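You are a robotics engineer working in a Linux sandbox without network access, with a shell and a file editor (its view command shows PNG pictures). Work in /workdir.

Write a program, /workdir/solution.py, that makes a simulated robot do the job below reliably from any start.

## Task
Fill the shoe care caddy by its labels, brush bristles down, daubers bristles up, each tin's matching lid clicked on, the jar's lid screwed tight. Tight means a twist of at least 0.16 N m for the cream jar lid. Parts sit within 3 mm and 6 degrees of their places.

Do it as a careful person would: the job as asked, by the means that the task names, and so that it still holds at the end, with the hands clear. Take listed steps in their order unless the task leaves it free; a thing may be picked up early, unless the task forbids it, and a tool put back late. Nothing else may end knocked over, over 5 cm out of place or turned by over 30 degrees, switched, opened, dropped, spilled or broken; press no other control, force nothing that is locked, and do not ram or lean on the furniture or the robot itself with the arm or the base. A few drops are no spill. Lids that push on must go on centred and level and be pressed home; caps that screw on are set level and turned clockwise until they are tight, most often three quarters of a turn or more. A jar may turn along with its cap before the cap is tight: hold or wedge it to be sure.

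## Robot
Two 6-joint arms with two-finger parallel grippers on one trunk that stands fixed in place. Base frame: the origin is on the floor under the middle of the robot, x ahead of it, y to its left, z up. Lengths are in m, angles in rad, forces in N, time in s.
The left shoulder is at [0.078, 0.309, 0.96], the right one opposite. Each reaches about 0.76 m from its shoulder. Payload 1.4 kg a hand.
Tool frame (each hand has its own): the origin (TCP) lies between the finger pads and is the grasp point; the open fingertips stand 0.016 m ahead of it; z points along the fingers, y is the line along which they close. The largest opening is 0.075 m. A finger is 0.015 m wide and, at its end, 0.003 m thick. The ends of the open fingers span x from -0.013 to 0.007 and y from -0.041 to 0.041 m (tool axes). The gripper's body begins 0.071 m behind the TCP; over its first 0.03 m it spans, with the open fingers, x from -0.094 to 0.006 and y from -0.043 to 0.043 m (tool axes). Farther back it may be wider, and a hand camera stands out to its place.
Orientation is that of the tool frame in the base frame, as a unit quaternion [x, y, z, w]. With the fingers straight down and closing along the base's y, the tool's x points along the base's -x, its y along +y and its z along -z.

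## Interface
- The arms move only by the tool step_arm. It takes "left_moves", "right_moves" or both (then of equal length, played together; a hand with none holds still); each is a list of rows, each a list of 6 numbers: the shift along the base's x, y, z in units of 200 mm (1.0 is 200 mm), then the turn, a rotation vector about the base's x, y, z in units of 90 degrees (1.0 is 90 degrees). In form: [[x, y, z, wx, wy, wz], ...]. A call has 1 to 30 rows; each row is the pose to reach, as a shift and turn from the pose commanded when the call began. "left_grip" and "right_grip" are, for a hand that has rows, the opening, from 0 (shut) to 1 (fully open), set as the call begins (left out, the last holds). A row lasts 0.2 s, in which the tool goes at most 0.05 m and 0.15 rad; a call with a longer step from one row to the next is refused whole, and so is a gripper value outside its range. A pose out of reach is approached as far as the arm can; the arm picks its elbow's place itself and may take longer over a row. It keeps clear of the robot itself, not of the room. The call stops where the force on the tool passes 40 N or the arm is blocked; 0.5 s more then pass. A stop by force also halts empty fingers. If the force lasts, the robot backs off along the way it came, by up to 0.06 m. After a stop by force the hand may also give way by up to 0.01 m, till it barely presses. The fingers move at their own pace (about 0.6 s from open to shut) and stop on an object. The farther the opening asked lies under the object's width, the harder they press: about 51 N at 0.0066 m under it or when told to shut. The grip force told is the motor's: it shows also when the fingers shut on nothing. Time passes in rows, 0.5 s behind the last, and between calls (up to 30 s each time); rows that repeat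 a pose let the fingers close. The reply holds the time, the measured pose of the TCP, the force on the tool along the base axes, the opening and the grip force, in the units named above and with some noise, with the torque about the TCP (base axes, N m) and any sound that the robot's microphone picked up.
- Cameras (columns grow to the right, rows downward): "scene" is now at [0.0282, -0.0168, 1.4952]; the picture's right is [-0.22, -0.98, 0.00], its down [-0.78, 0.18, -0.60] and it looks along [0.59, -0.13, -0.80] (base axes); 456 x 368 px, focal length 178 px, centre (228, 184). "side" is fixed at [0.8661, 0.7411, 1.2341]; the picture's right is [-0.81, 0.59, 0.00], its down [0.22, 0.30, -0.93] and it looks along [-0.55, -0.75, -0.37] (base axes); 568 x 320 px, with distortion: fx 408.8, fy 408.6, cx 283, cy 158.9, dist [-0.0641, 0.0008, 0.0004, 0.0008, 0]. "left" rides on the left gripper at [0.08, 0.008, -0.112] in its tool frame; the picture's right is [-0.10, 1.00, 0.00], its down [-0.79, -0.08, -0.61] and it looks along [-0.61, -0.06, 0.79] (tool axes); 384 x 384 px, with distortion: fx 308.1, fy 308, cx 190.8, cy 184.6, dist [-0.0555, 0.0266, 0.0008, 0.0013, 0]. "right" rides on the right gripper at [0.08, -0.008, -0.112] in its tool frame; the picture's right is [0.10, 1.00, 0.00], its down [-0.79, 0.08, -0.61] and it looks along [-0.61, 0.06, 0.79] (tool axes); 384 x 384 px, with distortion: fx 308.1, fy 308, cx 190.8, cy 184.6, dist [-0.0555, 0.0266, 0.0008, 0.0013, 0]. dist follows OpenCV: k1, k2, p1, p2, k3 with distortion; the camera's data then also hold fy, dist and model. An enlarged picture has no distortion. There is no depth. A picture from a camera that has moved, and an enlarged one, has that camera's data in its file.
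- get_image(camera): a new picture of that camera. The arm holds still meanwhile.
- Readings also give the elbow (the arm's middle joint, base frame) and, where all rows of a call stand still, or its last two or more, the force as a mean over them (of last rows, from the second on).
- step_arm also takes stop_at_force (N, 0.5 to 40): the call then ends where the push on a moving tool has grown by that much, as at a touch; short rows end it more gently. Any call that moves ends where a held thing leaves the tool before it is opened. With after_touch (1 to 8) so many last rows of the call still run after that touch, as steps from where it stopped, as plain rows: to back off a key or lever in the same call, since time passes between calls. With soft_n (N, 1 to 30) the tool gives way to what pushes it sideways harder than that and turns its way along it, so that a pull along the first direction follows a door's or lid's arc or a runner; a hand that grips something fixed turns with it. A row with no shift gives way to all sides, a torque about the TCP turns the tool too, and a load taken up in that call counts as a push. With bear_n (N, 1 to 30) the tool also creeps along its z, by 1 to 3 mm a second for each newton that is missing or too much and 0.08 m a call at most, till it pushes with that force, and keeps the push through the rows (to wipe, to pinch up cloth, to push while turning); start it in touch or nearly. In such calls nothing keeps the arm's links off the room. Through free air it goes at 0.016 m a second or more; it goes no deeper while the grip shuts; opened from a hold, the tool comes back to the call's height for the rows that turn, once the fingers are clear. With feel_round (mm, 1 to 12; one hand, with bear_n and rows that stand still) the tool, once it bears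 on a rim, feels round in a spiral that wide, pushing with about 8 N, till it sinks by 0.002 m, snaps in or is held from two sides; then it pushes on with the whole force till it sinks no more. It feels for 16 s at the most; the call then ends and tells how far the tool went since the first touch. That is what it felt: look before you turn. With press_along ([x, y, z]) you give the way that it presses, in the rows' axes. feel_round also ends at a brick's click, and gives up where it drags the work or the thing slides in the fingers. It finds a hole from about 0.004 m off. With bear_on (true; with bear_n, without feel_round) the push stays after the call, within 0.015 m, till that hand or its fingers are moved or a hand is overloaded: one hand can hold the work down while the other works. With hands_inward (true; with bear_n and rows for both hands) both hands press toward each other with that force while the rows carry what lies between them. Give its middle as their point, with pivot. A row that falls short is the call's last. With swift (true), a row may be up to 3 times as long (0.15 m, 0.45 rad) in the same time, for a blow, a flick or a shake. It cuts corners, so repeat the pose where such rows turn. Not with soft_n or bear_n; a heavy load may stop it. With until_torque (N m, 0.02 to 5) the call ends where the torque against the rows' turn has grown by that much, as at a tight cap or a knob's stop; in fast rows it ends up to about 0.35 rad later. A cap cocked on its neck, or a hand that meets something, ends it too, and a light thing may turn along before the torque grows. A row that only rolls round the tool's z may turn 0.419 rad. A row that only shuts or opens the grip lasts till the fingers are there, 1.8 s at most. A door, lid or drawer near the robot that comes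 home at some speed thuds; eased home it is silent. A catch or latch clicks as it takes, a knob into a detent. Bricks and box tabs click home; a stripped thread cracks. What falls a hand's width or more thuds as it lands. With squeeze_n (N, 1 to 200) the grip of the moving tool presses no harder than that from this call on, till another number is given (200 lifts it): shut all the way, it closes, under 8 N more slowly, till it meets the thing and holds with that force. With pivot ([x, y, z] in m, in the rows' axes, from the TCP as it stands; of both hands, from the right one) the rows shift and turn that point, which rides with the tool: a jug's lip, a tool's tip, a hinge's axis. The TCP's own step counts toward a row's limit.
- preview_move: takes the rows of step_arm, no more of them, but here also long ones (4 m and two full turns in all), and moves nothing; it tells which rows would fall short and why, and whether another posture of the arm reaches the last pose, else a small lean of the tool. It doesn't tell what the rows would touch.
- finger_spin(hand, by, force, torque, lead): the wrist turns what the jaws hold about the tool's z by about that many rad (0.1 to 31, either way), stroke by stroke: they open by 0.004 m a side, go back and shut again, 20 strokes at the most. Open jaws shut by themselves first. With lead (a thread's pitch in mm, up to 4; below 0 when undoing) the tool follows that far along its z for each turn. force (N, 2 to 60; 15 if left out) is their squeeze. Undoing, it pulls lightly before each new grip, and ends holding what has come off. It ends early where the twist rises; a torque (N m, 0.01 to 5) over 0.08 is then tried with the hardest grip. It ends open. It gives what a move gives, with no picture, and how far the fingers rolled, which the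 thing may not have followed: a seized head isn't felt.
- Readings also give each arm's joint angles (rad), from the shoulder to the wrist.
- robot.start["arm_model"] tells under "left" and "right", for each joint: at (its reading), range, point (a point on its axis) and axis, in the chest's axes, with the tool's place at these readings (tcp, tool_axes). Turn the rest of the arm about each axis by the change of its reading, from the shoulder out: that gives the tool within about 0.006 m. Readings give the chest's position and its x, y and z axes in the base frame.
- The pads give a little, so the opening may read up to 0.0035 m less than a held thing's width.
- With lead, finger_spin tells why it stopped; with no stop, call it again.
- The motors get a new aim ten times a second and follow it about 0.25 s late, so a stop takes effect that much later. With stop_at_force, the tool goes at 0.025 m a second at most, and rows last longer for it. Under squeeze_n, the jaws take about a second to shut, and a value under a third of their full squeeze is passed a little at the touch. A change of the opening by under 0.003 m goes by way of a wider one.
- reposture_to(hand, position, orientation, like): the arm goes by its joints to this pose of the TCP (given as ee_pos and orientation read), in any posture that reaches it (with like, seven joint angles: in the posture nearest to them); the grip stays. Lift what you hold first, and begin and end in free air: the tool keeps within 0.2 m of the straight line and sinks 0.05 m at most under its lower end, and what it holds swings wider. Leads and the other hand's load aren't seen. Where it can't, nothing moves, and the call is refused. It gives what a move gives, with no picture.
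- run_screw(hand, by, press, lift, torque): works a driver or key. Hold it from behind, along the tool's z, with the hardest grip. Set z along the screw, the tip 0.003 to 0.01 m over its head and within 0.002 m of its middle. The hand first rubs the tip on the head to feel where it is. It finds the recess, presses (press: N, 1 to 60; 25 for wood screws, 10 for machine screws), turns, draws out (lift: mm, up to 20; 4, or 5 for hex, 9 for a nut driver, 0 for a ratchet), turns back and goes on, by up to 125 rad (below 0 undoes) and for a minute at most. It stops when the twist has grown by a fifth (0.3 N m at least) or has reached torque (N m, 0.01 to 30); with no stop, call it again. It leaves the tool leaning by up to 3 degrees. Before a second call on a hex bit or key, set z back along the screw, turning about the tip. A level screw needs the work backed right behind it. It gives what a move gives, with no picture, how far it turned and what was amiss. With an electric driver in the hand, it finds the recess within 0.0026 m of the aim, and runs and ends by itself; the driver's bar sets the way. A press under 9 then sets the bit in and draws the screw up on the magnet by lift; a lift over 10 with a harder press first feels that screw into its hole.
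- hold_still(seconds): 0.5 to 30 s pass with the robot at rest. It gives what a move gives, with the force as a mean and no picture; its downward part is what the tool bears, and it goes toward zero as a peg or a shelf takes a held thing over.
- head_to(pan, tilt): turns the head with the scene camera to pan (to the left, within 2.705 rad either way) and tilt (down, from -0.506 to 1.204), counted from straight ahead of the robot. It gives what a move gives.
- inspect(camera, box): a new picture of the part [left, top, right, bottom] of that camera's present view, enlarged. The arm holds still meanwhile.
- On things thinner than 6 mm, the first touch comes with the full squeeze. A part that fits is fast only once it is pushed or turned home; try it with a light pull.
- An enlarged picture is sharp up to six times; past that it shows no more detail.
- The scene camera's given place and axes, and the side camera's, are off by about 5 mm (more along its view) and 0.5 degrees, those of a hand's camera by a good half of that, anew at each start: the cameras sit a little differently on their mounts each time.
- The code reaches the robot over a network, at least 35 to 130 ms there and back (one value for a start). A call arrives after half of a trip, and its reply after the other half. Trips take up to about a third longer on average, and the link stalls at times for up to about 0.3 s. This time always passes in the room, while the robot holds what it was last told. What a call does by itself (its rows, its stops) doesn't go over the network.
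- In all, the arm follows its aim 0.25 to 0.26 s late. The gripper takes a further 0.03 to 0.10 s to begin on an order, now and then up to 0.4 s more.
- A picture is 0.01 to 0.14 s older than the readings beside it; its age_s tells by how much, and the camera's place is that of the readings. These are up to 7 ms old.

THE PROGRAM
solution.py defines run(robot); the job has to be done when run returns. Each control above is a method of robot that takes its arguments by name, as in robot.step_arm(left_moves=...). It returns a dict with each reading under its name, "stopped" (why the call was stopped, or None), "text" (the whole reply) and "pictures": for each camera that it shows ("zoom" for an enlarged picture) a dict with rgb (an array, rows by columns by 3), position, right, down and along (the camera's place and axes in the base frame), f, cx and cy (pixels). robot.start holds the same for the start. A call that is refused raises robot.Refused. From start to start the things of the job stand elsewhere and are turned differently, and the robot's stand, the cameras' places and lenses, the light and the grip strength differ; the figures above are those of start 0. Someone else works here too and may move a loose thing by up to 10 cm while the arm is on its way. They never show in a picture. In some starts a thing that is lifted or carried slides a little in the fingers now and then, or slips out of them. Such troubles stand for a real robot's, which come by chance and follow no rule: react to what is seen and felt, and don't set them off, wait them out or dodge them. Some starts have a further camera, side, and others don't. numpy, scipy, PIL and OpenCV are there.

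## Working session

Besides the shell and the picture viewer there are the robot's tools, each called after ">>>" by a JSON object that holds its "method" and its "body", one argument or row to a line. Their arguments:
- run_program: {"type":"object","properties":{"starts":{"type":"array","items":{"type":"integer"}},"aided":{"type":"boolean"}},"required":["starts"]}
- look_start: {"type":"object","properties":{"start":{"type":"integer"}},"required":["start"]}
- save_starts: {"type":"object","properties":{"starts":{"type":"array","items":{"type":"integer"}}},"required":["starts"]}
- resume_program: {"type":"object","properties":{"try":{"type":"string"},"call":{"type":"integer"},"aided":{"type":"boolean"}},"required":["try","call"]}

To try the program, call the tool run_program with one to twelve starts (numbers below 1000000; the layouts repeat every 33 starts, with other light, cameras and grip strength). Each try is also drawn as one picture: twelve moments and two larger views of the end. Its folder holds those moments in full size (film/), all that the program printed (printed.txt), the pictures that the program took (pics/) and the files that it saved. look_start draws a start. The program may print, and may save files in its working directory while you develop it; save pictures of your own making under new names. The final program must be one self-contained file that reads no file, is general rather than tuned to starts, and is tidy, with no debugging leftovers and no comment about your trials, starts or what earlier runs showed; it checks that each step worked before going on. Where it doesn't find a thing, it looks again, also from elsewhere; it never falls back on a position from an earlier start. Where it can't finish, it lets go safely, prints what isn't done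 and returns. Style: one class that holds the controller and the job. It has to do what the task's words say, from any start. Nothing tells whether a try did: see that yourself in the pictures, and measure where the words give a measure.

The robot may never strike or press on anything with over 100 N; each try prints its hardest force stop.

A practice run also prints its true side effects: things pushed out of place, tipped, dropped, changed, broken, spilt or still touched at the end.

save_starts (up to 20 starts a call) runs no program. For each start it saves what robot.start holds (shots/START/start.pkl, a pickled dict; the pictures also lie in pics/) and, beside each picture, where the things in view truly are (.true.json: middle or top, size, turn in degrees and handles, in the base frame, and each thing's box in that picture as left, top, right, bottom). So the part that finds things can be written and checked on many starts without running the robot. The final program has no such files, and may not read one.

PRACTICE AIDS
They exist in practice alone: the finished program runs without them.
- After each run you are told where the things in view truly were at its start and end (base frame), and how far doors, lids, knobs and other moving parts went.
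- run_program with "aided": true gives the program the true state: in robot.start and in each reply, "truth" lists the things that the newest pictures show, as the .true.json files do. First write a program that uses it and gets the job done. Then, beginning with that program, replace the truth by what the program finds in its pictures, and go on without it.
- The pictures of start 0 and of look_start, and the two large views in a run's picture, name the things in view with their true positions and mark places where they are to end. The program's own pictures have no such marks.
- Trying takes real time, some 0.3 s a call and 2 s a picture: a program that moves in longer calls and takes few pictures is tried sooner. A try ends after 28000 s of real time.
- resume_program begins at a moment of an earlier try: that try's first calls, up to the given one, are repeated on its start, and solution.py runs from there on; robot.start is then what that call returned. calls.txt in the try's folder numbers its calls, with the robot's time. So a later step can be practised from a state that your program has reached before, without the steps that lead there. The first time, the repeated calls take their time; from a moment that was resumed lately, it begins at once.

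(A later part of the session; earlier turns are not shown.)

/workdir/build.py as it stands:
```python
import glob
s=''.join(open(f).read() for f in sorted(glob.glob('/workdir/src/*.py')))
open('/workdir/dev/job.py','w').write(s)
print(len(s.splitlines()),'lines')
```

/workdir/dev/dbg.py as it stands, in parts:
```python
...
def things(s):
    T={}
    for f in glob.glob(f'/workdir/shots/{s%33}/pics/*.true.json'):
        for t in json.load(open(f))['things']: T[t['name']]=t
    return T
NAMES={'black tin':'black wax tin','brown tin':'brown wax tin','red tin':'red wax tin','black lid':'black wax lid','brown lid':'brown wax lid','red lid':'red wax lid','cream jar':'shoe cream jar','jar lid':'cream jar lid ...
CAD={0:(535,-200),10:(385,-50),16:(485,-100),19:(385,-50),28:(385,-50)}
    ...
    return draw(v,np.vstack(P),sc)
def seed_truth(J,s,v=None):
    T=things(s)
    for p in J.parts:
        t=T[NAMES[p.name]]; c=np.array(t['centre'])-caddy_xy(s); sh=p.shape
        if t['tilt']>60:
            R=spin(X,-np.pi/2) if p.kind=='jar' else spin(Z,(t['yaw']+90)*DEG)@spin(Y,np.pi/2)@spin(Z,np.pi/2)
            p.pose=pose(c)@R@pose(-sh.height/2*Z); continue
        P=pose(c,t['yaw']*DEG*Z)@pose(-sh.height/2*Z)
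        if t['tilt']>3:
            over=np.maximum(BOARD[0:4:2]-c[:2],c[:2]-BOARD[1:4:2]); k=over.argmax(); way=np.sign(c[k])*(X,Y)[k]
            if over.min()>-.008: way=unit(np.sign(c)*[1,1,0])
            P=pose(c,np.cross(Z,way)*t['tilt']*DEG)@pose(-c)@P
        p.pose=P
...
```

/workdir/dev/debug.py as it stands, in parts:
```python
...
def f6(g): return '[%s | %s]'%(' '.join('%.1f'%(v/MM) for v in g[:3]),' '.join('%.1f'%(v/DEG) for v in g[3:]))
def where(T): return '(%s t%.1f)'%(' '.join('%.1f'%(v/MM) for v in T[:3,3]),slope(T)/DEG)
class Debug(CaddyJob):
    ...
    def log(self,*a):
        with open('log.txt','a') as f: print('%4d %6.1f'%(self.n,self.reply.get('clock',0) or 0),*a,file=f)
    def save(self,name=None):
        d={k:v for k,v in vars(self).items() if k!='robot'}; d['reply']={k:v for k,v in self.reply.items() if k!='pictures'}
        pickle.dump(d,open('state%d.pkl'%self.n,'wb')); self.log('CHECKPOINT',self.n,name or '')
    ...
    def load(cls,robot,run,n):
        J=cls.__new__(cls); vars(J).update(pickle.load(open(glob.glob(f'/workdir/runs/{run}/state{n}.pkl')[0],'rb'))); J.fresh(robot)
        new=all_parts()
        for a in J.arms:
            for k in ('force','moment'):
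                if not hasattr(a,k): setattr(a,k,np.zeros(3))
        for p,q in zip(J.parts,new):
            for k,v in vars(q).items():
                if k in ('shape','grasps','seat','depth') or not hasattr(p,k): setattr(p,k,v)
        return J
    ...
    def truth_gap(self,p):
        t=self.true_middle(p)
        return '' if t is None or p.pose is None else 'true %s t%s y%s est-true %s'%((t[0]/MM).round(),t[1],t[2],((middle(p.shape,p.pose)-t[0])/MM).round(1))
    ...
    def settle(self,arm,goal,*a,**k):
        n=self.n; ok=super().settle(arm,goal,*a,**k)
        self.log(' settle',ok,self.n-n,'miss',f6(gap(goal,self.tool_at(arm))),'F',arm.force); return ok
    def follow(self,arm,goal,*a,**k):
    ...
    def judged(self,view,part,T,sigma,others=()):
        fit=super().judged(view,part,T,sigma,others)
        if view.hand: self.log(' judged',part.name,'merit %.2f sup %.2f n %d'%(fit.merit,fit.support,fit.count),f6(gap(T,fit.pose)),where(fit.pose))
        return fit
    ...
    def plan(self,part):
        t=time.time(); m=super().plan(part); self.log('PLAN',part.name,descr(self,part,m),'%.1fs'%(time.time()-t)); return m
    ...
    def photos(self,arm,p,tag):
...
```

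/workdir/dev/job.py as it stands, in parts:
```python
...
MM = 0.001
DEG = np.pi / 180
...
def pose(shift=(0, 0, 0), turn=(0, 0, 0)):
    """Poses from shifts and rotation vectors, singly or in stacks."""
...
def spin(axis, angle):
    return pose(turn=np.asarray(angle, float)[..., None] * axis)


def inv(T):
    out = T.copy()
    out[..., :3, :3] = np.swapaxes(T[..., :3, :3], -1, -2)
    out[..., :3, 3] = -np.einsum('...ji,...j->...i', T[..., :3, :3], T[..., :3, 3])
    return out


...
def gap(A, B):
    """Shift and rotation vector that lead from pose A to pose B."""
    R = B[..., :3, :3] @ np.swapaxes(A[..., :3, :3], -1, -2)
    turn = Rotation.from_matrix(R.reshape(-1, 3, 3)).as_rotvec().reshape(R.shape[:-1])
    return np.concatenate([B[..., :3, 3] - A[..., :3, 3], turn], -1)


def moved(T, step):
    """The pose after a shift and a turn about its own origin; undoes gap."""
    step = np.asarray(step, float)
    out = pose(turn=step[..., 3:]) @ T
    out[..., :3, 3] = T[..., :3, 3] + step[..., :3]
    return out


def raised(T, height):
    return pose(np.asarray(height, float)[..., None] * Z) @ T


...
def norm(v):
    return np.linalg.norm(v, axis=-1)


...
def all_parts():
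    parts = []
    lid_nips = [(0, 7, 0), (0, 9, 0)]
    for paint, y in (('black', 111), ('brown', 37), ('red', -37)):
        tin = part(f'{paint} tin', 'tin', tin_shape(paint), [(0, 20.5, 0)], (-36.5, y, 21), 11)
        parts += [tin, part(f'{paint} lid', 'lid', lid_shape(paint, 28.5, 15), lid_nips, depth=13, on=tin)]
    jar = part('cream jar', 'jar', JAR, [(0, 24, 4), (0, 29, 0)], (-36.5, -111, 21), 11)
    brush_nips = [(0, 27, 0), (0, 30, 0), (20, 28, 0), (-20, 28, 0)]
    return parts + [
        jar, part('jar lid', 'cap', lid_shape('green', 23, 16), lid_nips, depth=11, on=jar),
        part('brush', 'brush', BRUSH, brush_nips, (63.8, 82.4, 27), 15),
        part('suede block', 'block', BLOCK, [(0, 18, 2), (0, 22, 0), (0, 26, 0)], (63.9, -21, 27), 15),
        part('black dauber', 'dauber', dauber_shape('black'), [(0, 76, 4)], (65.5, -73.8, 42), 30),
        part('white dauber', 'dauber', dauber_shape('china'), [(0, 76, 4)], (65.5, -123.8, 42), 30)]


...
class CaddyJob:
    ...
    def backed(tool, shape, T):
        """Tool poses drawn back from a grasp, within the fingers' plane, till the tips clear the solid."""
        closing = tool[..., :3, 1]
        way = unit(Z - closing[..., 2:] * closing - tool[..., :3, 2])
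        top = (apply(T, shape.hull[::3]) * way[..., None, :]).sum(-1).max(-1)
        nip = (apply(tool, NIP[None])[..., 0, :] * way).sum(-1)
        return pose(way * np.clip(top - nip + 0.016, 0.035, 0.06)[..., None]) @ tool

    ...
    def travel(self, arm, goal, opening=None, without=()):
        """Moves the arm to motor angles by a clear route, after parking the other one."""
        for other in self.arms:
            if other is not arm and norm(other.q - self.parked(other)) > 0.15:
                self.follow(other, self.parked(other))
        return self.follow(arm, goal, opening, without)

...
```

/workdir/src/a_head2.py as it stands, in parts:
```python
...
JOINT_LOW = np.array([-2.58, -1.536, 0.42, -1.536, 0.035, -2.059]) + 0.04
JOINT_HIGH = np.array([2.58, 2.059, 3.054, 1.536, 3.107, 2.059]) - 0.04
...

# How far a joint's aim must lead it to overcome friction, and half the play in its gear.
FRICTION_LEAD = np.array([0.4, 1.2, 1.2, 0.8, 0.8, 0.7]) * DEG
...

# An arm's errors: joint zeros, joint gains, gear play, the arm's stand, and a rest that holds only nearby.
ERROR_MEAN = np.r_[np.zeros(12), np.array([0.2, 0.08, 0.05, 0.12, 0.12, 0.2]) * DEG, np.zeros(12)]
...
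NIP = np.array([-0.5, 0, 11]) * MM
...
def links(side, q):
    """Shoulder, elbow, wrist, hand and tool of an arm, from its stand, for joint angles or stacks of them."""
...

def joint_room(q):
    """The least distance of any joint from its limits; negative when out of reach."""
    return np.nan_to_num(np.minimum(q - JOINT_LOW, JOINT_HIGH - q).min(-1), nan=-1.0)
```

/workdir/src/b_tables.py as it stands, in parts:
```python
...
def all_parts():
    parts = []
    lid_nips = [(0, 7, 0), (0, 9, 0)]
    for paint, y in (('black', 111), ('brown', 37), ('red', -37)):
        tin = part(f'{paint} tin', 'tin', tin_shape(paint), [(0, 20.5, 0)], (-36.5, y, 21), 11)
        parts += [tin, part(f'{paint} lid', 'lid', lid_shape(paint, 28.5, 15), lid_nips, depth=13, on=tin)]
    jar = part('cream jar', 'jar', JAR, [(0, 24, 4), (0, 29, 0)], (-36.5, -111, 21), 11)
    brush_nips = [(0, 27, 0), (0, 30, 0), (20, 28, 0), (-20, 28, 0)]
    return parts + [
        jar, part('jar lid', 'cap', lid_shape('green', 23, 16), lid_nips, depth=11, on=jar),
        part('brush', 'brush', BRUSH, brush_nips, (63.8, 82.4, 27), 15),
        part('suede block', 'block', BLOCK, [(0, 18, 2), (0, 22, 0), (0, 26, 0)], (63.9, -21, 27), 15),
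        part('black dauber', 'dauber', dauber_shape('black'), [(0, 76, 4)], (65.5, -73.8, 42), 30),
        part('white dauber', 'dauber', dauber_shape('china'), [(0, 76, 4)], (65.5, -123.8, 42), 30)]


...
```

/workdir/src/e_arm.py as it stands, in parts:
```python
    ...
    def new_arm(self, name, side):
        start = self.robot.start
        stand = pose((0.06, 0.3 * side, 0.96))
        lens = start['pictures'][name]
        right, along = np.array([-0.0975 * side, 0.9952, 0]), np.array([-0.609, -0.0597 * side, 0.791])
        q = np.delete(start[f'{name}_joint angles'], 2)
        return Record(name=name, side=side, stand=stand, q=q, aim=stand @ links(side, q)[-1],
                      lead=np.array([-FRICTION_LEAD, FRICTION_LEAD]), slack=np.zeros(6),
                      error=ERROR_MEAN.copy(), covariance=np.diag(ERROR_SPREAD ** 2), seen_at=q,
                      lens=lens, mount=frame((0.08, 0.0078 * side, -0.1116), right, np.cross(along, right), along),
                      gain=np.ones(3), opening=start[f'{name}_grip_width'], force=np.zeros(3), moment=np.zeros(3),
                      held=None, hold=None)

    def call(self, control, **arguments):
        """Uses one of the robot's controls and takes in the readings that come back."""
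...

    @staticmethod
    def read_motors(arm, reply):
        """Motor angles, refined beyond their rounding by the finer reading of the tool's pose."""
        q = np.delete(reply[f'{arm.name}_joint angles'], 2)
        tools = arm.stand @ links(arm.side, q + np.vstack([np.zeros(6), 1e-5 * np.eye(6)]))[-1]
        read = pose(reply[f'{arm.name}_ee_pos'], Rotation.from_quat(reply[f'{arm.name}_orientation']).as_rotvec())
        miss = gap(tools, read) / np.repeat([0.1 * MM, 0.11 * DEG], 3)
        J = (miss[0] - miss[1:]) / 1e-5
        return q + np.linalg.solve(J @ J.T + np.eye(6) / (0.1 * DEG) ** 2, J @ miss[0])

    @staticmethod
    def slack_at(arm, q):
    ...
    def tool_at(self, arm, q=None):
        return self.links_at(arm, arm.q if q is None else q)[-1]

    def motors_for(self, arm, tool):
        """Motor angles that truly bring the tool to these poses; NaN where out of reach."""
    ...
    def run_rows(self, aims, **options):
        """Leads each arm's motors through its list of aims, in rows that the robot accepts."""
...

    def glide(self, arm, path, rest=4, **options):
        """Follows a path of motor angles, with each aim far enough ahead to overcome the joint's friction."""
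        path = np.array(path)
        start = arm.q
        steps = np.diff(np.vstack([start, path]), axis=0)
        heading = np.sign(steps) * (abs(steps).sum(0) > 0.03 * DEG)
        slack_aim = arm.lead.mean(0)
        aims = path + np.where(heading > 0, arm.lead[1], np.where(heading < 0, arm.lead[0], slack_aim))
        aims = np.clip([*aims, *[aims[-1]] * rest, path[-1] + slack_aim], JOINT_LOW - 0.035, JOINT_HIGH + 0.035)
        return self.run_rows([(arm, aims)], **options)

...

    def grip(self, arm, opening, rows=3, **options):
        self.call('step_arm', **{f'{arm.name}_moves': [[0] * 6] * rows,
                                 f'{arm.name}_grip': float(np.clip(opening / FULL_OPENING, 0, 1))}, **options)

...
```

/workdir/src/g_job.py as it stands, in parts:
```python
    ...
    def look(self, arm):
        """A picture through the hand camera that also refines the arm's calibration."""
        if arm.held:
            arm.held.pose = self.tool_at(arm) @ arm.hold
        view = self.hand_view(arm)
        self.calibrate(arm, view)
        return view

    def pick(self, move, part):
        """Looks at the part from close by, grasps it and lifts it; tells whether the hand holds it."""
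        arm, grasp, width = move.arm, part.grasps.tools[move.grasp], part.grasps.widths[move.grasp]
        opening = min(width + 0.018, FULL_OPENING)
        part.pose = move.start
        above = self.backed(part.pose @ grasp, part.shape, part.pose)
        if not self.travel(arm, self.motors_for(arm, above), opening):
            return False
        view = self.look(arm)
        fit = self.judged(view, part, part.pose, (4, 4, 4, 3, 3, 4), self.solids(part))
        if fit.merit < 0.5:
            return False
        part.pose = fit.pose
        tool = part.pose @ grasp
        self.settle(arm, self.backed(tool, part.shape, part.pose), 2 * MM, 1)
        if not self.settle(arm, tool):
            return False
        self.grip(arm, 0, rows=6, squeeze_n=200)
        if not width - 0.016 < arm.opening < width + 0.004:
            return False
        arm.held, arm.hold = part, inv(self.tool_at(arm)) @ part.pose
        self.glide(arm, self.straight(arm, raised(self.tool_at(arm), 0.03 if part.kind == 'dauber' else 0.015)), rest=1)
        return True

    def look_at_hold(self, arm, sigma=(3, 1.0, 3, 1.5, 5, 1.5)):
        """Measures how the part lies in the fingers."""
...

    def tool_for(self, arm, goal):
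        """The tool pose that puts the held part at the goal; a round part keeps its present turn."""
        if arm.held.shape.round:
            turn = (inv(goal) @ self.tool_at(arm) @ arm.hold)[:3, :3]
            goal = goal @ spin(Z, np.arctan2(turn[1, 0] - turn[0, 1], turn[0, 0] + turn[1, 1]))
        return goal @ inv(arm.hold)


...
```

View /workdir/v.png

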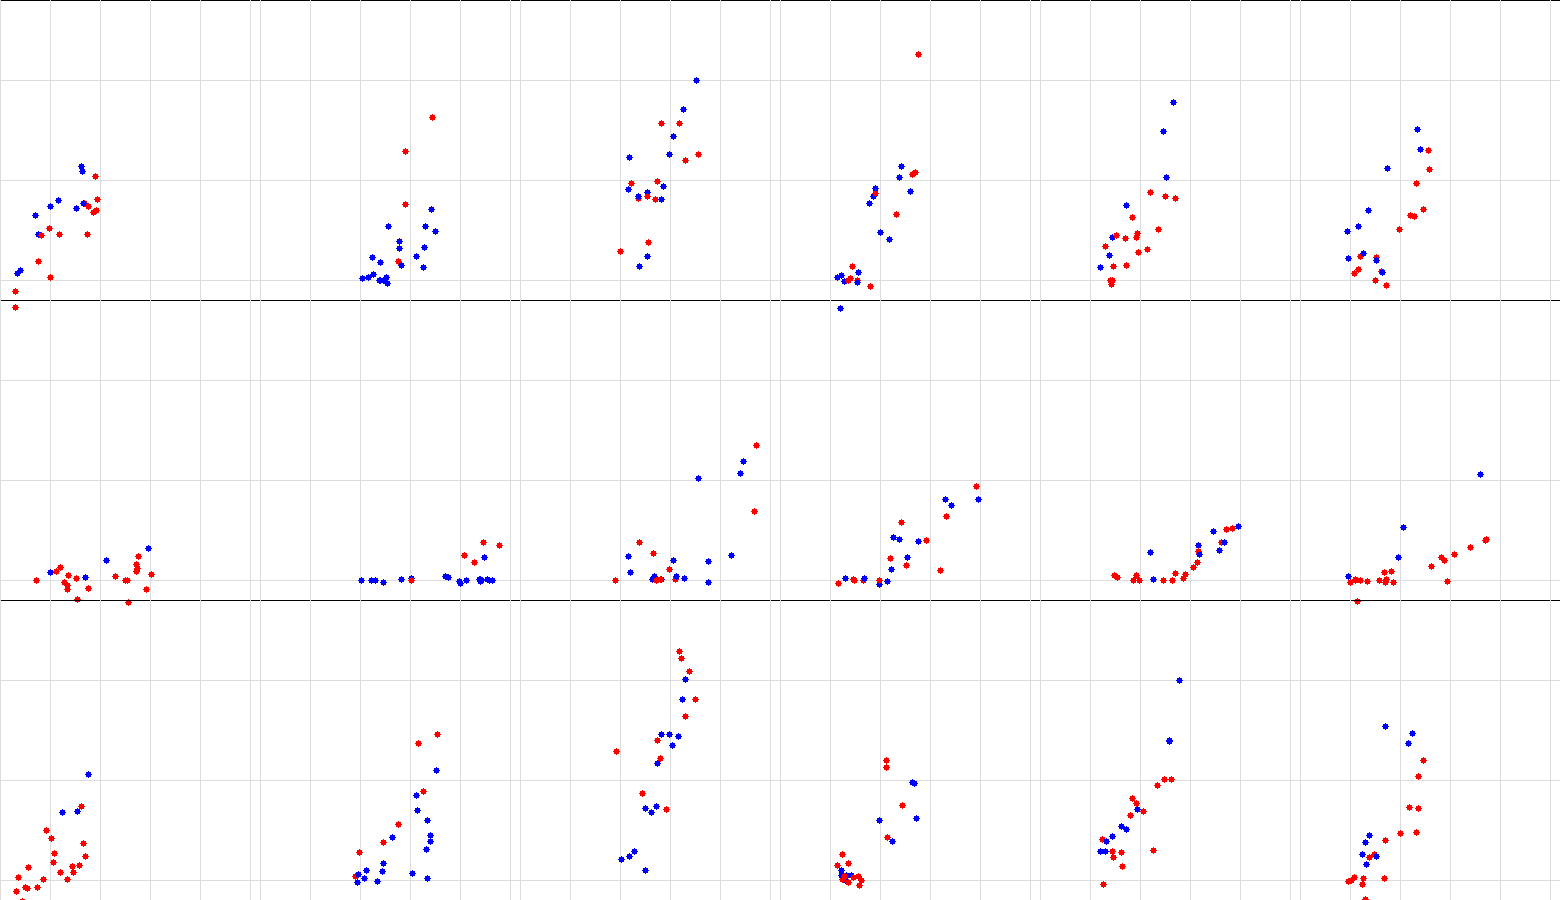

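```bash
cd /workdir; python - <<'E'
s=open('src/a_head2.py').read()
old=s[s.index("# How far a joint's aim"):s.index("# An arm's errors")]
s=s.replace(old,'''# How far a joint's aim must lead it against friction, and half the play in its gear.
FRICTION_LEAD = np.array([0.35, 1.2, 0.7, 0.55, 0.65, 0.55]) * DEG
PLAY = 0.2 * DEG
# A one-row kick moves a joint by a share of what it exceeds a threshold by, with some scatter.
KICK_THRESHOLD = np.array([0.8, 2.0, 1.6, 0.85, 1.25, 1.1]) * DEG
KICK_SHARE = np.array([0.35, 0.5, 0.65, 0.55, 0.5, 0.4])
KICK_SCATTER = np.array([0.08, 0.08, 0.12, 0.05, 0.03, 0.05]) * DEG
JOINT_CHOICES = np.arange(1, 64)[:, None] >> np.arange(6) & 1

''')
s=s.replace('''def joint_room(q):''','''def jacobian(side, q, hold):
    """How a frame on the tool shifts and turns with each joint, in the stand's axes."""
    frames = links(side, q + np.vstack([np.zeros(6), 1e-5 * np.eye(6)]))[-1] @ hold
    return gap(frames[0], frames[1:]).T / 1e-5


def burden(q):
    """By what factor each joint's friction grows with the weight that it carries."""
    elbow, wrist, hand = (norm(link[..., :2, 3]) for link in links(1, q)[1:4])
    factor = np.ones(q.shape)
    factor[..., 1] = 0.15 + elbow + wrist + hand
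    factor[..., 3] += abs(hand - wrist) / 0.074
    return factor


def joint_room(q):''')
open('src/a_head2.py','w').write(s)

s=open('src/e_arm.py').read()
s=s.replace("lead=np.array([-FRICTION_LEAD, FRICTION_LEAD]), slack=np.zeros(6),","lead=np.tile(FRICTION_LEAD, (2, 1)), kick=np.tile(KICK_THRESHOLD, (2, 1)), slack=np.zeros(6),")
old=s[s.index('        """Motor angles, refined beyond'):s.index("    @staticmethod\n    def slack_at")]
s=s.replace(old,'''        """Motor angles, refined beyond their rounding by the finer reading of the tool's pose."""
        q = np.delete(reply[f'{arm.name}_joint angles'], 2)
        read = pose(reply[f'{arm.name}_ee_pos'], Rotation.from_quat(reply[f'{arm.name}_orientation']).as_rotvec())
        rounding = np.repeat([0.1 * MM, 0.11 * DEG], 3)
        miss = gap(arm.stand @ links(arm.side, q)[-1], read) / rounding
        J = jacobian(arm.side, q, np.eye(4)).T / rounding
        return q + np.linalg.solve(J @ J.T + np.eye(6) / (0.1 * DEG) ** 2, J @ miss)

''')
old=s[s.index("    def glide(self"):s.index("    def grip(self")]
s=s.replace(old,'''    def glide(self, arm, path, rest=2, free=True, **options):
        """Follows a path of motor angles, each aim ahead by the joint's friction; learns that in free moves."""
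        path, start = np.array(path), arm.q
        steps = np.diff(np.vstack([start, path]), axis=0)
        heading = np.sign(steps) * (abs(steps).sum(0) > 0.03 * DEG)
        aims = path + heading * np.where(heading > 0, arm.lead[1], arm.lead[0]) * burden(path)
        aims = np.clip([*aims, *[aims[-1]] * rest, path[-1]], JOINT_LOW - 0.035, JOINT_HIGH + 0.035)
        done = self.run_rows([(arm, aims)], **options)
        if done and free and rest:
            for j in np.nonzero(abs(steps[-3:].sum(0)) > 0.4 * DEG)[0]:
                way = int(heading[-1, j] > 0)
                short = heading[-1, j] * (path[-1, j] - arm.q[j]) / burden(arm.q)[j]
                arm.lead[way, j] = np.clip(arm.lead[way, j] + 0.3 * short, 0.3 * FRICTION_LEAD[j], 2 * FRICTION_LEAD[j])
        return done

    def kick(self, arm, step):
        """Moves the motors by small steps, with a kick too brief for them to stick and slip."""
        start, way, each = arm.q, (step > 0).astype(int), np.arange(6)
        size = arm.kick[way, each] * burden(start) + abs(step) / KICK_SHARE / (1 + abs(step) / (3 * DEG))
        aims = np.clip([start + np.sign(step) * size, start + step], JOINT_LOW - 0.035, JOINT_HIGH + 0.035)
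        self.run_rows([(arm, aims)])
        gone = np.sign(step) * (arm.q - start)
        short = (abs(step) - gone) / KICK_SHARE + 0.15 * DEG * (gone < 0.04 * DEG) * (step != 0)
        learnt = arm.kick[way, each] + 0.5 * np.clip(short, -0.7 * DEG, 0.7 * DEG) / burden(start)
        arm.kick[way, each] = np.clip(learnt, 0.4 * KICK_THRESHOLD, 1.8 * KICK_THRESHOLD)

    def straight(self, arm, goal, pace=0.012):
        """Motor angles along a straight line to the tool pose, as far as the arm can follow it."""
        start = self.tool_at(arm)
        step = gap(start, goal)
        count = int(max(norm(step[:3]) / pace, norm(step[3:]) / (5 * pace))) + 1
        path = self.motors_for(arm, moved(start, step * np.arange(1, count + 1)[:, None] / count))
        reached = np.logical_and.accumulate(joint_room(path) > -0.03)
        return path[reached] if reached[0] else arm.q[None]

    def settle(self, arm, goal, tolerance, hold=pose(NIP), along=Z, tries=10):
        """Brings a frame on the tool to a nearby pose in free air; tells the miss in units of the tolerance.

        The tolerance (mm, degrees) is sideways of the direction along, in height, in tilt and in yaw.
        """
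        side, height, tilt, yaw = tolerance
        weights = np.eye(6)
        weights[:2, 2] = -along[:2] / along[2]
        weights /= np.array([side * MM, side * MM, height * MM, tilt * DEG, tilt * DEG, yaw * DEG])[:, None]
        axes = np.kron(np.eye(2), self.base[:3, :3])
        for attempt in range(tries + 1):
            miss = weights @ gap(self.tool_at(arm) @ hold, goal)
            if norm(miss) < 1 or attempt == tries:
                return norm(miss)
            J = weights @ axes @ jacobian(arm.side, arm.q, hold)
            levers, chosen = norm(J.T), J * JOINT_CHOICES[:, None]
            steps = np.linalg.solve(chosen.swapaxes(1, 2) @ chosen + np.diag((0.1 * levers) ** 2 + 1e-3),
                                    (miss @ chosen)[..., None])[..., 0]
            scatter = (KICK_SCATTER * JOINT_CHOICES + 0.1 * abs(steps)) * levers
            step = steps[np.argmin(norm(miss - steps @ J.T) ** 2 + norm(scatter) ** 2)]
            if abs(step).max() > 1.3 * DEG:
                self.glide(arm, self.straight(arm, goal @ inv(hold)))
            else:
                self.kick(arm, step + (step != 0) * arm.error[12:18] * (np.sign(step) + arm.slack))

''')
open('src/e_arm.py','w').write(s)

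s=open('src/g_job.py').read()
s=s.replace('''        self.settle(arm, self.backed(tool, part.shape, part.pose), 2 * MM, 1)
        if not self.settle(arm, tool):
            return False''','''        self.settle(arm, self.backed(tool, part.shape, part.pose) @ pose(NIP), (3, 8, 4, 4))
        self.glide(arm, self.straight(arm, raised(tool, 2 * MM)))
        if self.settle(arm, tool @ pose(NIP), (1.2, 1.2, 1.5, 1.5)) > 3:
            return False''')
s=s[:s.index("    def tool_for(self")]+'''    def turned_as_held(self, arm, goal):
        """The goal for the held part; a round part keeps its present turn."""
        if not arm.held.shape.round:
            return goal
        turn = (inv(goal) @ self.tool_at(arm) @ arm.hold)[:3, :3]
        return goal @ spin(Z, np.arctan2(turn[1, 0] - turn[0, 1], turn[0, 0] + turn[1, 1]))

    def height_over(self, arm, goal):
        return (self.tool_at(arm) @ arm.hold)[2, 3] - goal[2, 3]

    def lower(self, arm, goal, beyond):
        """Lowers the held part to a little beyond the goal; tells how far above it the part has stopped."""
        tool = raised(self.turned_as_held(arm, goal), -beyond) @ inv(arm.hold)
        self.glide(arm, self.straight(arm, tool, 0.005), free=False)
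        return self.height_over(arm, goal)

    def enter(self, arm, mouth):
        """Lines the held part up by sight over the mouth of a hole and swings it in by the shoulder alone."""
        swing = self.base[:3, :3] @ jacobian(arm.side, arm.q, arm.hold)[:3, 1]
        along = swing / swing[2]
        tolerance = (0.4, 1.5, 1.5, 20 if arm.held.shape.round else 0.025 / arm.held.shape.half[0])
        for _ in range(4):
            hover = pose(3 * MM * along) @ self.turned_as_held(arm, mouth)
            self.settle(arm, hover, tolerance, arm.hold, along)
            self.look_at_hold(arm, (1, 0.5, 1, 1, 1.5, 1))
            if self.settle(arm, hover, tolerance, arm.hold, along, tries=0) < 1.6:
                break
        self.settle(arm, hover, tolerance, arm.hold, along)
        stroke = np.eye(6)[1] * (self.height_over(arm, mouth) + 6 * MM) / -swing[2]
        self.glide(arm, arm.q + np.linspace(0, 1, 4)[1:, None] * stroke, free=False)
        return self.height_over(arm, mouth) < -1.5 * MM

    def release(self, arm, gape=0.009):
        """Takes the load off the arm, opens the fingers and draws them clear of the part."""
        part = arm.held
        self.run_rows([(arm, [arm.q] * 2)])
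        self.grip(arm, arm.opening + gape)
        part.pose, arm.held = self.tool_at(arm) @ arm.hold, None
        self.glide(arm, self.straight(arm, self.backed(self.tool_at(arm), part.shape, part.pose), 0.008))

    def put(self, move, part):
        """Carries the held part over its goal, lines it up and sets it down."""
        arm = move.arm
        depth = part.depth if move.home else 0.025 if part.kind == 'dauber' else 0.0
        if not self.travel(arm, self.motors_for(arm, raised(move.goal, depth + 0.016) @ inv(arm.hold))):
            return False
        self.look_at_hold(arm)
        if not depth:
            self.settle(arm, raised(move.goal, 0.006), (2, 3, 1.5, 3), arm.hold)
        elif not any(self.enter(arm, raised(move.goal, depth)) for _ in range(4)):
            return False
        return self.lower(arm, move.goal, 6 * MM) < max(depth / 2, 3 * MM)
'''
open('src/g_job.py','w').write(s)

s=open('dev/debug.py').read()
s=s.replace("""self.log(' settle',ok,self.n-n,'miss',f6(gap(goal,self.tool_at(arm))),'F',arm.force); return ok""","""hold=a[1] if len(a)>1 else pose(NIP)
        if self.n>n or k.get('tries')==0: self.log(' settle %.1f'%ok,'in',self.n-n,'miss',f6(gap(goal,self.tool_at(arm)@hold)))
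        return ok""")
s+='''    def kick(self,arm,step):
        q=arm.q; super().kick(arm,step)
        with open('kicks.txt','a') as f: print(self.n,arm.name[0],' '.join('J%d %.2f/%.2f'%(j+1,step[j]/DEG,(arm.q-q)[j]/DEG) for j in range(6) if step[j] or abs(arm.q-q)[j]>.08*DEG),file=f)
    def enter(self,arm,mouth):
        ok=super().enter(arm,mouth); self.log(' enter',ok,f6(gap(mouth,self.tool_at(arm)@arm.hold)),'F',arm.force); return ok
'''
s=s.replace("""            for k in ('force','moment'):
                if not hasattr(a,k): setattr(a,k,np.zeros(3))
""","""            if not hasattr(a,'kick'): a.kick=np.tile(KICK_THRESHOLD,(2,1)); a.lead=np.tile(FRICTION_LEAD,(2,1))
""")
open('dev/debug.py','w').write(s)
E
python build.py
cat > solution.py <<'E'
import sys; sys.path.insert(0,'/workdir/dev')
from debug import *
def run(robot):
    J=Debug.load(robot,'013_start3',56)
    P={p.name:p for p in J.parts}; P['black tin'].pose=P['black tin'].seat; P['black tin'].done=True
    for name in ('brush','suede block','red tin','brown tin','cream jar'):
        p=P[name]
        for k in range(3):
            m=J.plan(p); ok=J.pick(m,p); J.log('pick',ok)
            if not ok: return
            ok=J.put(m,p); J.log('put',ok); J.release(m.arm)
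            v=J.look(m.arm); f=J.judged(v,p,p.pose,(2,2,4,2,2,2)); p.pose=f.pose; J.log(J.truth_gap(p))
            if m.home: p.done=True; p.pose=m.goal; break
        J.save(name)
E
```

```text
1323 lines
```

>>> {"method": "resume_program", "body": {
  "try": "013_start3",
  "call": 56,
  "aided": true
}}

```text
start 3: the program ran to its end; ended at 196 s after 52 calls; force stops 0; side effects: none; picture: runs/018_start3/film.png
truly, at the start (base frame, m): black wax tin middle [0.316, 0.099, 0.775], turned -11.0 degrees; brown wax tin middle [0.364, 0.274, 0.771], turned 45.0 degrees; red wax tin middle [0.426, 0.119, 0.775], turned 89.0 degrees; shoe cream jar middle [0.448, 0.233, 0.787], turned -59.0 degrees; horsehair brush middle [0.438, -0.499, 0.779], turned -72.0 degrees; suede block middle [0.255, -0.542, 0.778], turned 139.0 degrees; black dauber middle [0.395, 0.04, 0.811], turned -90.0 degrees; white dauber middle [0.282, 0.033, 0.811], turned 179.0 degrees; black wax lid middle [0.445, -0.385, 0.769], turned -90.0 degrees; brown wax lid middle [0.219, -0.32, 0.765], turned -163.0 degrees; red wax lid middle [0.345, -0.496, 0.769], turned 35.0 degrees; cream jar lid middle [0.241, 0.271, 0.764], turned -61.0 degrees; shoe care caddy middle [0.385, -0.15, 0.782], turned -90.0 degrees; shoe care work board middle [0.365, -0.15, 0.768], turned -90.0 degrees; loose side post middle [0.661, -0.105, 0.926], turned -112.0 degrees; lower side post middle [0.641, -0.2, 0.832], turned -88.0 degrees
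truly, at the end (base frame, m): black wax tin middle [0.349, -0.039, 0.785], turned -14.0 degrees; brown wax tin middle [0.364, 0.274, 0.771], turned 45.0 degrees; red wax tin middle [0.426, 0.119, 0.775], turned 89.0 degrees; shoe cream jar middle [0.448, 0.233, 0.787], turned -59.0 degrees; horsehair brush middle [0.447, -0.069, 0.789], turned 90.0 degrees; suede block middle [0.289, -0.51, 0.778], turned 150.0 degrees; black dauber middle [0.395, 0.04, 0.811], turned -90.0 degrees; white dauber middle [0.282, 0.033, 0.811], turned 179.0 degrees; black wax lid middle [0.445, -0.385, 0.769], turned -90.0 degrees; brown wax lid middle [0.219, -0.32, 0.765], turned -163.0 degrees; red wax lid middle [0.345, -0.496, 0.769], turned 35.0 degrees; cream jar lid middle [0.241, 0.271, 0.764], turned -61.0 degrees; shoe cleaner spray bottle middle [0.596, -0.564, 0.872], turned -174.0 degrees; spray trigger middle [0.622, -0.562, 0.948], turned to -0.0 degrees (shut 0.0, open 20.0); shoe care caddy middle [0.385, -0.15, 0.782], turned -90.0 degrees; leather loafer middle [0.649, -0.489, 0.819], turned -50.0 degrees
truly, parts that move: spray trigger turns from 0 (shut) to 20 (open) degrees: -0 at the start, -0 to -0 on the way, -0 at the end
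```

```bash
cd /workdir; grep -v follow runs/018*/log.txt | sed 's/ sd \[.*//' | cut -c1-170; head -30 runs/018*/kicks.txt
```

```text
  56  119.8 PLAN brush rH0.1@0 0.0s
  60  131.0  cal right v14 sup 0.80 n 18 jump [-1.3 1.4 -3.5 | 0.5 0.4 -0.2]
  60  131.0  judged brush merit 1.62 sup 0.67 n 111 [0.5 -0.9 -1.5 | -0.3 -0.7 0.0] (53.5 -349.9 -2.0 t0.7)
  61  132.2  settle 0.3 in 1 miss [0.4 -0.5 -0.2 | 0.6 0.4 0.1]
  65  137.2  settle 0.4 in 3 miss [0.3 -0.1 0.3 | 0.3 -0.0 -0.2]
  66  139.2  grip 0.0 -> 37.3 49.7
  67  140.6 pick True
  71  151.4  cal right v15 sup 0.64 n 74 jump [0.3 0.9 0.5 | -0.1 -0.1 -0.1]
  71  151.4  hold brush sup 0.60 n 76 change [-0.3 -0.4 -0.0 | 0.8 0.7 0.2] (63.1 83.9 39.8 t0.9) true [63. 84. 59.] t1 y90.0 est-true [-0.   0.2 -0.7]
  76  156.5  settle 1.0 in 5 miss [-0.2 -0.1 -0.3 | -1.4 -0.2 -0.0]
  77  156.5  cal right v16 sup 0.67 n 72 jump [0.4 0.0 0.6 | -0.1 -0.1 0.0]
  77  156.5  hold brush sup 0.65 n 78 change [0.0 -0.2 -0.1 | 0.3 0.0 -0.0] (65.3 82.9 30.5 t1.7) true [65. 83. 50.] t1 y90.0 est-true [ 0.   0.4 -1. ]
  77  156.5  settle 1.6 in 0 miss [0.5 -0.2 0.4 | -1.5 -0.7 0.0]
  87  166.5  settle 1.0 in 10 miss [0.1 0.1 0.1 | -1.4 -0.5 0.1]
  88  166.5  cal right v17 sup 0.68 n 72 jump [0.0 -0.3 0.1 | -0.0 -0.0 0.0]
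  88  166.5  hold brush sup 0.64 n 78 change [0.0 -0.0 -0.0 | 0.0 0.0 0.0] (64.9 82.7 30.2 t1.6) true [65. 82. 50.] t1 y90.0 est-true [-0.3  1.2 -1.3]
  88  166.5  settle 1.2 in 0 miss [0.2 -0.2 0.2 | -1.4 -0.6 0.1]
  98  176.8  settle 1.0 in 10 miss [-0.1 0.1 0.1 | -1.3 -0.5 0.1]
  99  178.6  enter True [-1.3 -1.1 -6.5 | -1.9 0.3 0.1] F [ 1.1  1.2 -1.5]
 100  180.4  lower stopped -2.9 above (62.5 81.4 9.1 t0.4) F [1.1 1.  1.5] [-0.15  0.01 -0.04]
 100  180.4 put True
 102  182.8  grip 46.3 -> 46.3 0.0
 104  184.9  cal right v18 sup 0.64 n 106 jump [0.0 -0.2 0.1 | -0.1 0.1 -0.0]
 104  184.9  judged brush merit 1.47 sup 0.71 n 98 [-0.3 -0.1 0.3 | -0.2 0.5 0.1] (62.0 80.9 9.5 t0.9)
 104  184.9 true [62. 81. 28.] t0 y90.0 est-true [ 0.2  0.2 -0. ]
 104  184.9 CHECKPOINT 104 brush
 104  184.9 PLAN suede block rH0.4@0 0.0s
 108  195.9  cal right v19 sup 0.80 n 12 jump [0.0 0.0 0.0 | 0.0 0.0 0.0]
 108  195.9  judged suede block merit 0.31 sup 0.14 n 72 [-4.8 -5.4 1.0 | -1.6 -0.2 4.1] (-134.8 -397.4 1.0 t1.6)
 108  195.9 pick False
61 r J2 -0.83/-0.77 J4 -0.78/-0.85 J5 -0.22/-0.16 J6 -0.47/-0.61
63 r J2 0.15/0.38 J4 -0.31/-0.31 J5 -0.19/-0.21 J6 -0.28/-0.17
64 r J1 0.00/-0.15 J2 -0.38/-0.08 J4 -0.07/-0.01 J5 0.14/0.21 J6 0.00/-0.10
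65 r J2 -0.28/-0.30 J5 -0.25/-0.26 J6 0.16/0.29
72 r J2 1.25/1.60 J3 0.00/0.13 J4 -0.89/-1.00 J5 0.53/0.33
73 r J2 -0.51/-0.48 J5 0.12/0.05 J6 -0.10/-0.36
74 r J5 0.11/0.02 J6 0.45/0.44
75 r J5 0.11/0.05 J6 0.11/-0.00
76 r J5 0.06/0.06 J6 0.09/0.13
78 r J5 -0.19/-0.36 J6 0.08/-0.09
79 r J5 0.20/0.30
80 r J5 -0.16/-0.35 J6 0.26/0.37
81 r J5 0.26/0.17 J6 -0.32/-0.36
82 r J5 0.10/0.01 J6 0.22/0.37
83 r J5 0.09/0.24 J6 -0.24/-0.38
84 r J4 0.19/0.06 J5 -0.24/-0.43
85 r J4 0.00/-0.10 J5 0.23/0.34 J6 -0.06/-0.07
86 r J4 0.20/0.16 J5 -0.16/-0.14 J6 0.21/0.20
87 r J4 0.00/-0.10 J6 -0.22/-0.20
89 r J5 -0.12/-0.04
90 r J6 0.13/0.11
91 r J6 -0.10/-0.04
92 r J6 -0.07/-0.00
93 r J6 -0.08/0.01
94 r J6 0.11/0.08
95 r J6 -0.07/-0.27
96 r J6 0.32/0.47
97 r J6 -0.32/-0.43
98 r J5 -0.08/-0.11
```

```bash
cd /workdir; python - <<'E'
s=open('src/e_arm.py').read()
s=s.replace('''            if norm(miss) < 1 or attempt == tries:
                return norm(miss)
''','''            worst = max(norm(miss[:2]), abs(miss[2]), norm(miss[3:5]) / 1.3, abs(miss[5]))
            if worst < 1 or attempt == tries:
                return worst
''')
s=s.replace("norm(miss - steps @ J.T) ** 2 + norm(scatter) ** 2)]","norm(miss - steps @ J.T) ** 2 + (0.3 + 0.1 * attempt) * norm(scatter) ** 2)]")
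open('src/e_arm.py','w').write(s)
s=open('src/b_tables.py').read()
s=s.replace("(63.8, 82.4, 27), 15)","(63.8, 82.4, 27), 17)").replace("(63.9, -21, 27), 15)","(63.9, -21, 27), 17)").replace("42), 30)","42), 32)")
open('src/b_tables.py','w').write(s)
s=open('dev/dbg.py').read()
s=s.replace("""def seed_truth(J,s,v=None):
    T=things(s)
    for p in J.parts:
""","""def seed_truth(J,s,T=None,parts=None):
    T=T or things(s)
    for p in parts or J.parts:
""")
open('dev/dbg.py','w').write(s)
s=open('dev/debug.py').read()
s+='''    def reseed(self,p):
        self.call('inspect',camera='scene',box=[0,0,456,368]); seed_truth(self,self.start_no,self.truth,[p]); self.log('reseed',p.name,where(p.pose))
    def stow_aided(self,p):
        for k in range(4):
            m=self.plan(p); ok=self.pick(m,p); self.log('pick',ok)
            if not ok: self.reseed(p); continue
            ok=self.put(m,p); self.log('put',ok); self.release(m.arm)
            v=self.look(m.arm); f=self.judged(v,p,p.pose,(2,2,4,2,2,2)); p.pose=f.pose; self.log(self.truth_gap(p))
            if m.home: p.done=True; p.pose=m.goal; break
        self.save(p.name); return m.arm
'''
open('dev/debug.py','w').write(s)
E
python build.py
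cat > solution.py <<'E'
import sys; sys.path.insert(0,'/workdir/dev')
from debug import *
def run(robot):
    J=Debug.load(robot,'018_start3',104)
    P={p.name:p for p in J.parts}; P['brush'].pose[2,3]=.01
    for name in ('suede block','red tin','brown tin','cream jar'): J.stow_aided(P[name])
    for name in ('red tin','cream jar','suede block','brush'): J.photos(J.arms[1],P[name],name)
E
cat > lg.sh <<'E'
#!/bin/bash
grep -v -e follow -e ' cal ' runs/$1*/log.txt | sed 's/ sd \[.*//' | cut -c1-175
E
chmod +x lg.sh
```

```text
1324 lines
```

>>> {"method": "resume_program", "body": {
  "try": "018_start3",
  "call": 104,
  "aided": true
}}

```text
start 3: the program ran to its end; ended at 562 s after 256 calls; force stops 0; side effects: none; picture: runs/019_start3/film.png
truly, at the start (base frame, m): black wax tin middle [0.316, 0.099, 0.775], turned -11.0 degrees; brown wax tin middle [0.364, 0.274, 0.771], turned 45.0 degrees; red wax tin middle [0.426, 0.119, 0.775], turned 89.0 degrees; shoe cream jar middle [0.448, 0.233, 0.787], turned -59.0 degrees; horsehair brush middle [0.438, -0.499, 0.779], turned -72.0 degrees; suede block middle [0.255, -0.542, 0.778], turned 139.0 degrees; black dauber middle [0.395, 0.04, 0.811], turned -90.0 degrees; white dauber middle [0.282, 0.033, 0.811], turned 179.0 degrees; black wax lid middle [0.445, -0.385, 0.769], turned -90.0 degrees; brown wax lid middle [0.219, -0.32, 0.765], turned -163.0 degrees; red wax lid middle [0.345, -0.496, 0.769], turned 35.0 degrees; cream jar lid middle [0.241, 0.271, 0.764], turned -61.0 degrees; shoe care caddy middle [0.385, -0.15, 0.782], turned -90.0 degrees; shoe care work board middle [0.365, -0.15, 0.768], turned -90.0 degrees; loose side post middle [0.661, -0.105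, 0.926], turned -112.0 degrees; lower side post middle [0.641, -0.2, 0.832], turned -88.0 degrees
truly, at the end (base frame, m): black wax tin middle [0.349, -0.039, 0.785], turned -14.0 degrees; brown wax tin middle [0.349, -0.112, 0.785], turned -96.0 degrees; red wax tin middle [0.348, -0.187, 0.785], turned 59.0 degrees; shoe cream jar middle [0.349, -0.262, 0.797], turned -105.0 degrees; horsehair brush middle [0.447, -0.069, 0.789], turned 90.0 degrees; suede block middle [0.449, -0.172, 0.788], turned -90.0 degrees; black dauber middle [0.395, 0.04, 0.811], turned -90.0 degrees; white dauber middle [0.282, 0.033, 0.811], turned 179.0 degrees; black wax lid middle [0.445, -0.385, 0.769], turned -90.0 degrees; brown wax lid middle [0.219, -0.32, 0.765], turned -163.0 degrees; red wax lid middle [0.345, -0.496, 0.769], turned 35.0 degrees; cream jar lid middle [0.24, 0.271, 0.764], turned -61.0 degrees; shoe care caddy middle [0.385, -0.15, 0.782], turned -90.0 degrees; shoe care work board middle [0.365, -0.15, 0.768], turned -90.0 degrees; lower side post middle [0.634, 0.042, 0.832], turned -88.0 degrees; loose side post middle [0.661, -0.105, 0.926], turned -112.0 degrees
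truly, parts that move: spray trigger turns from 0 (shut) to 20 (open) degrees: -0 at the start, -0 to -0 on the way, -0 at the end
```

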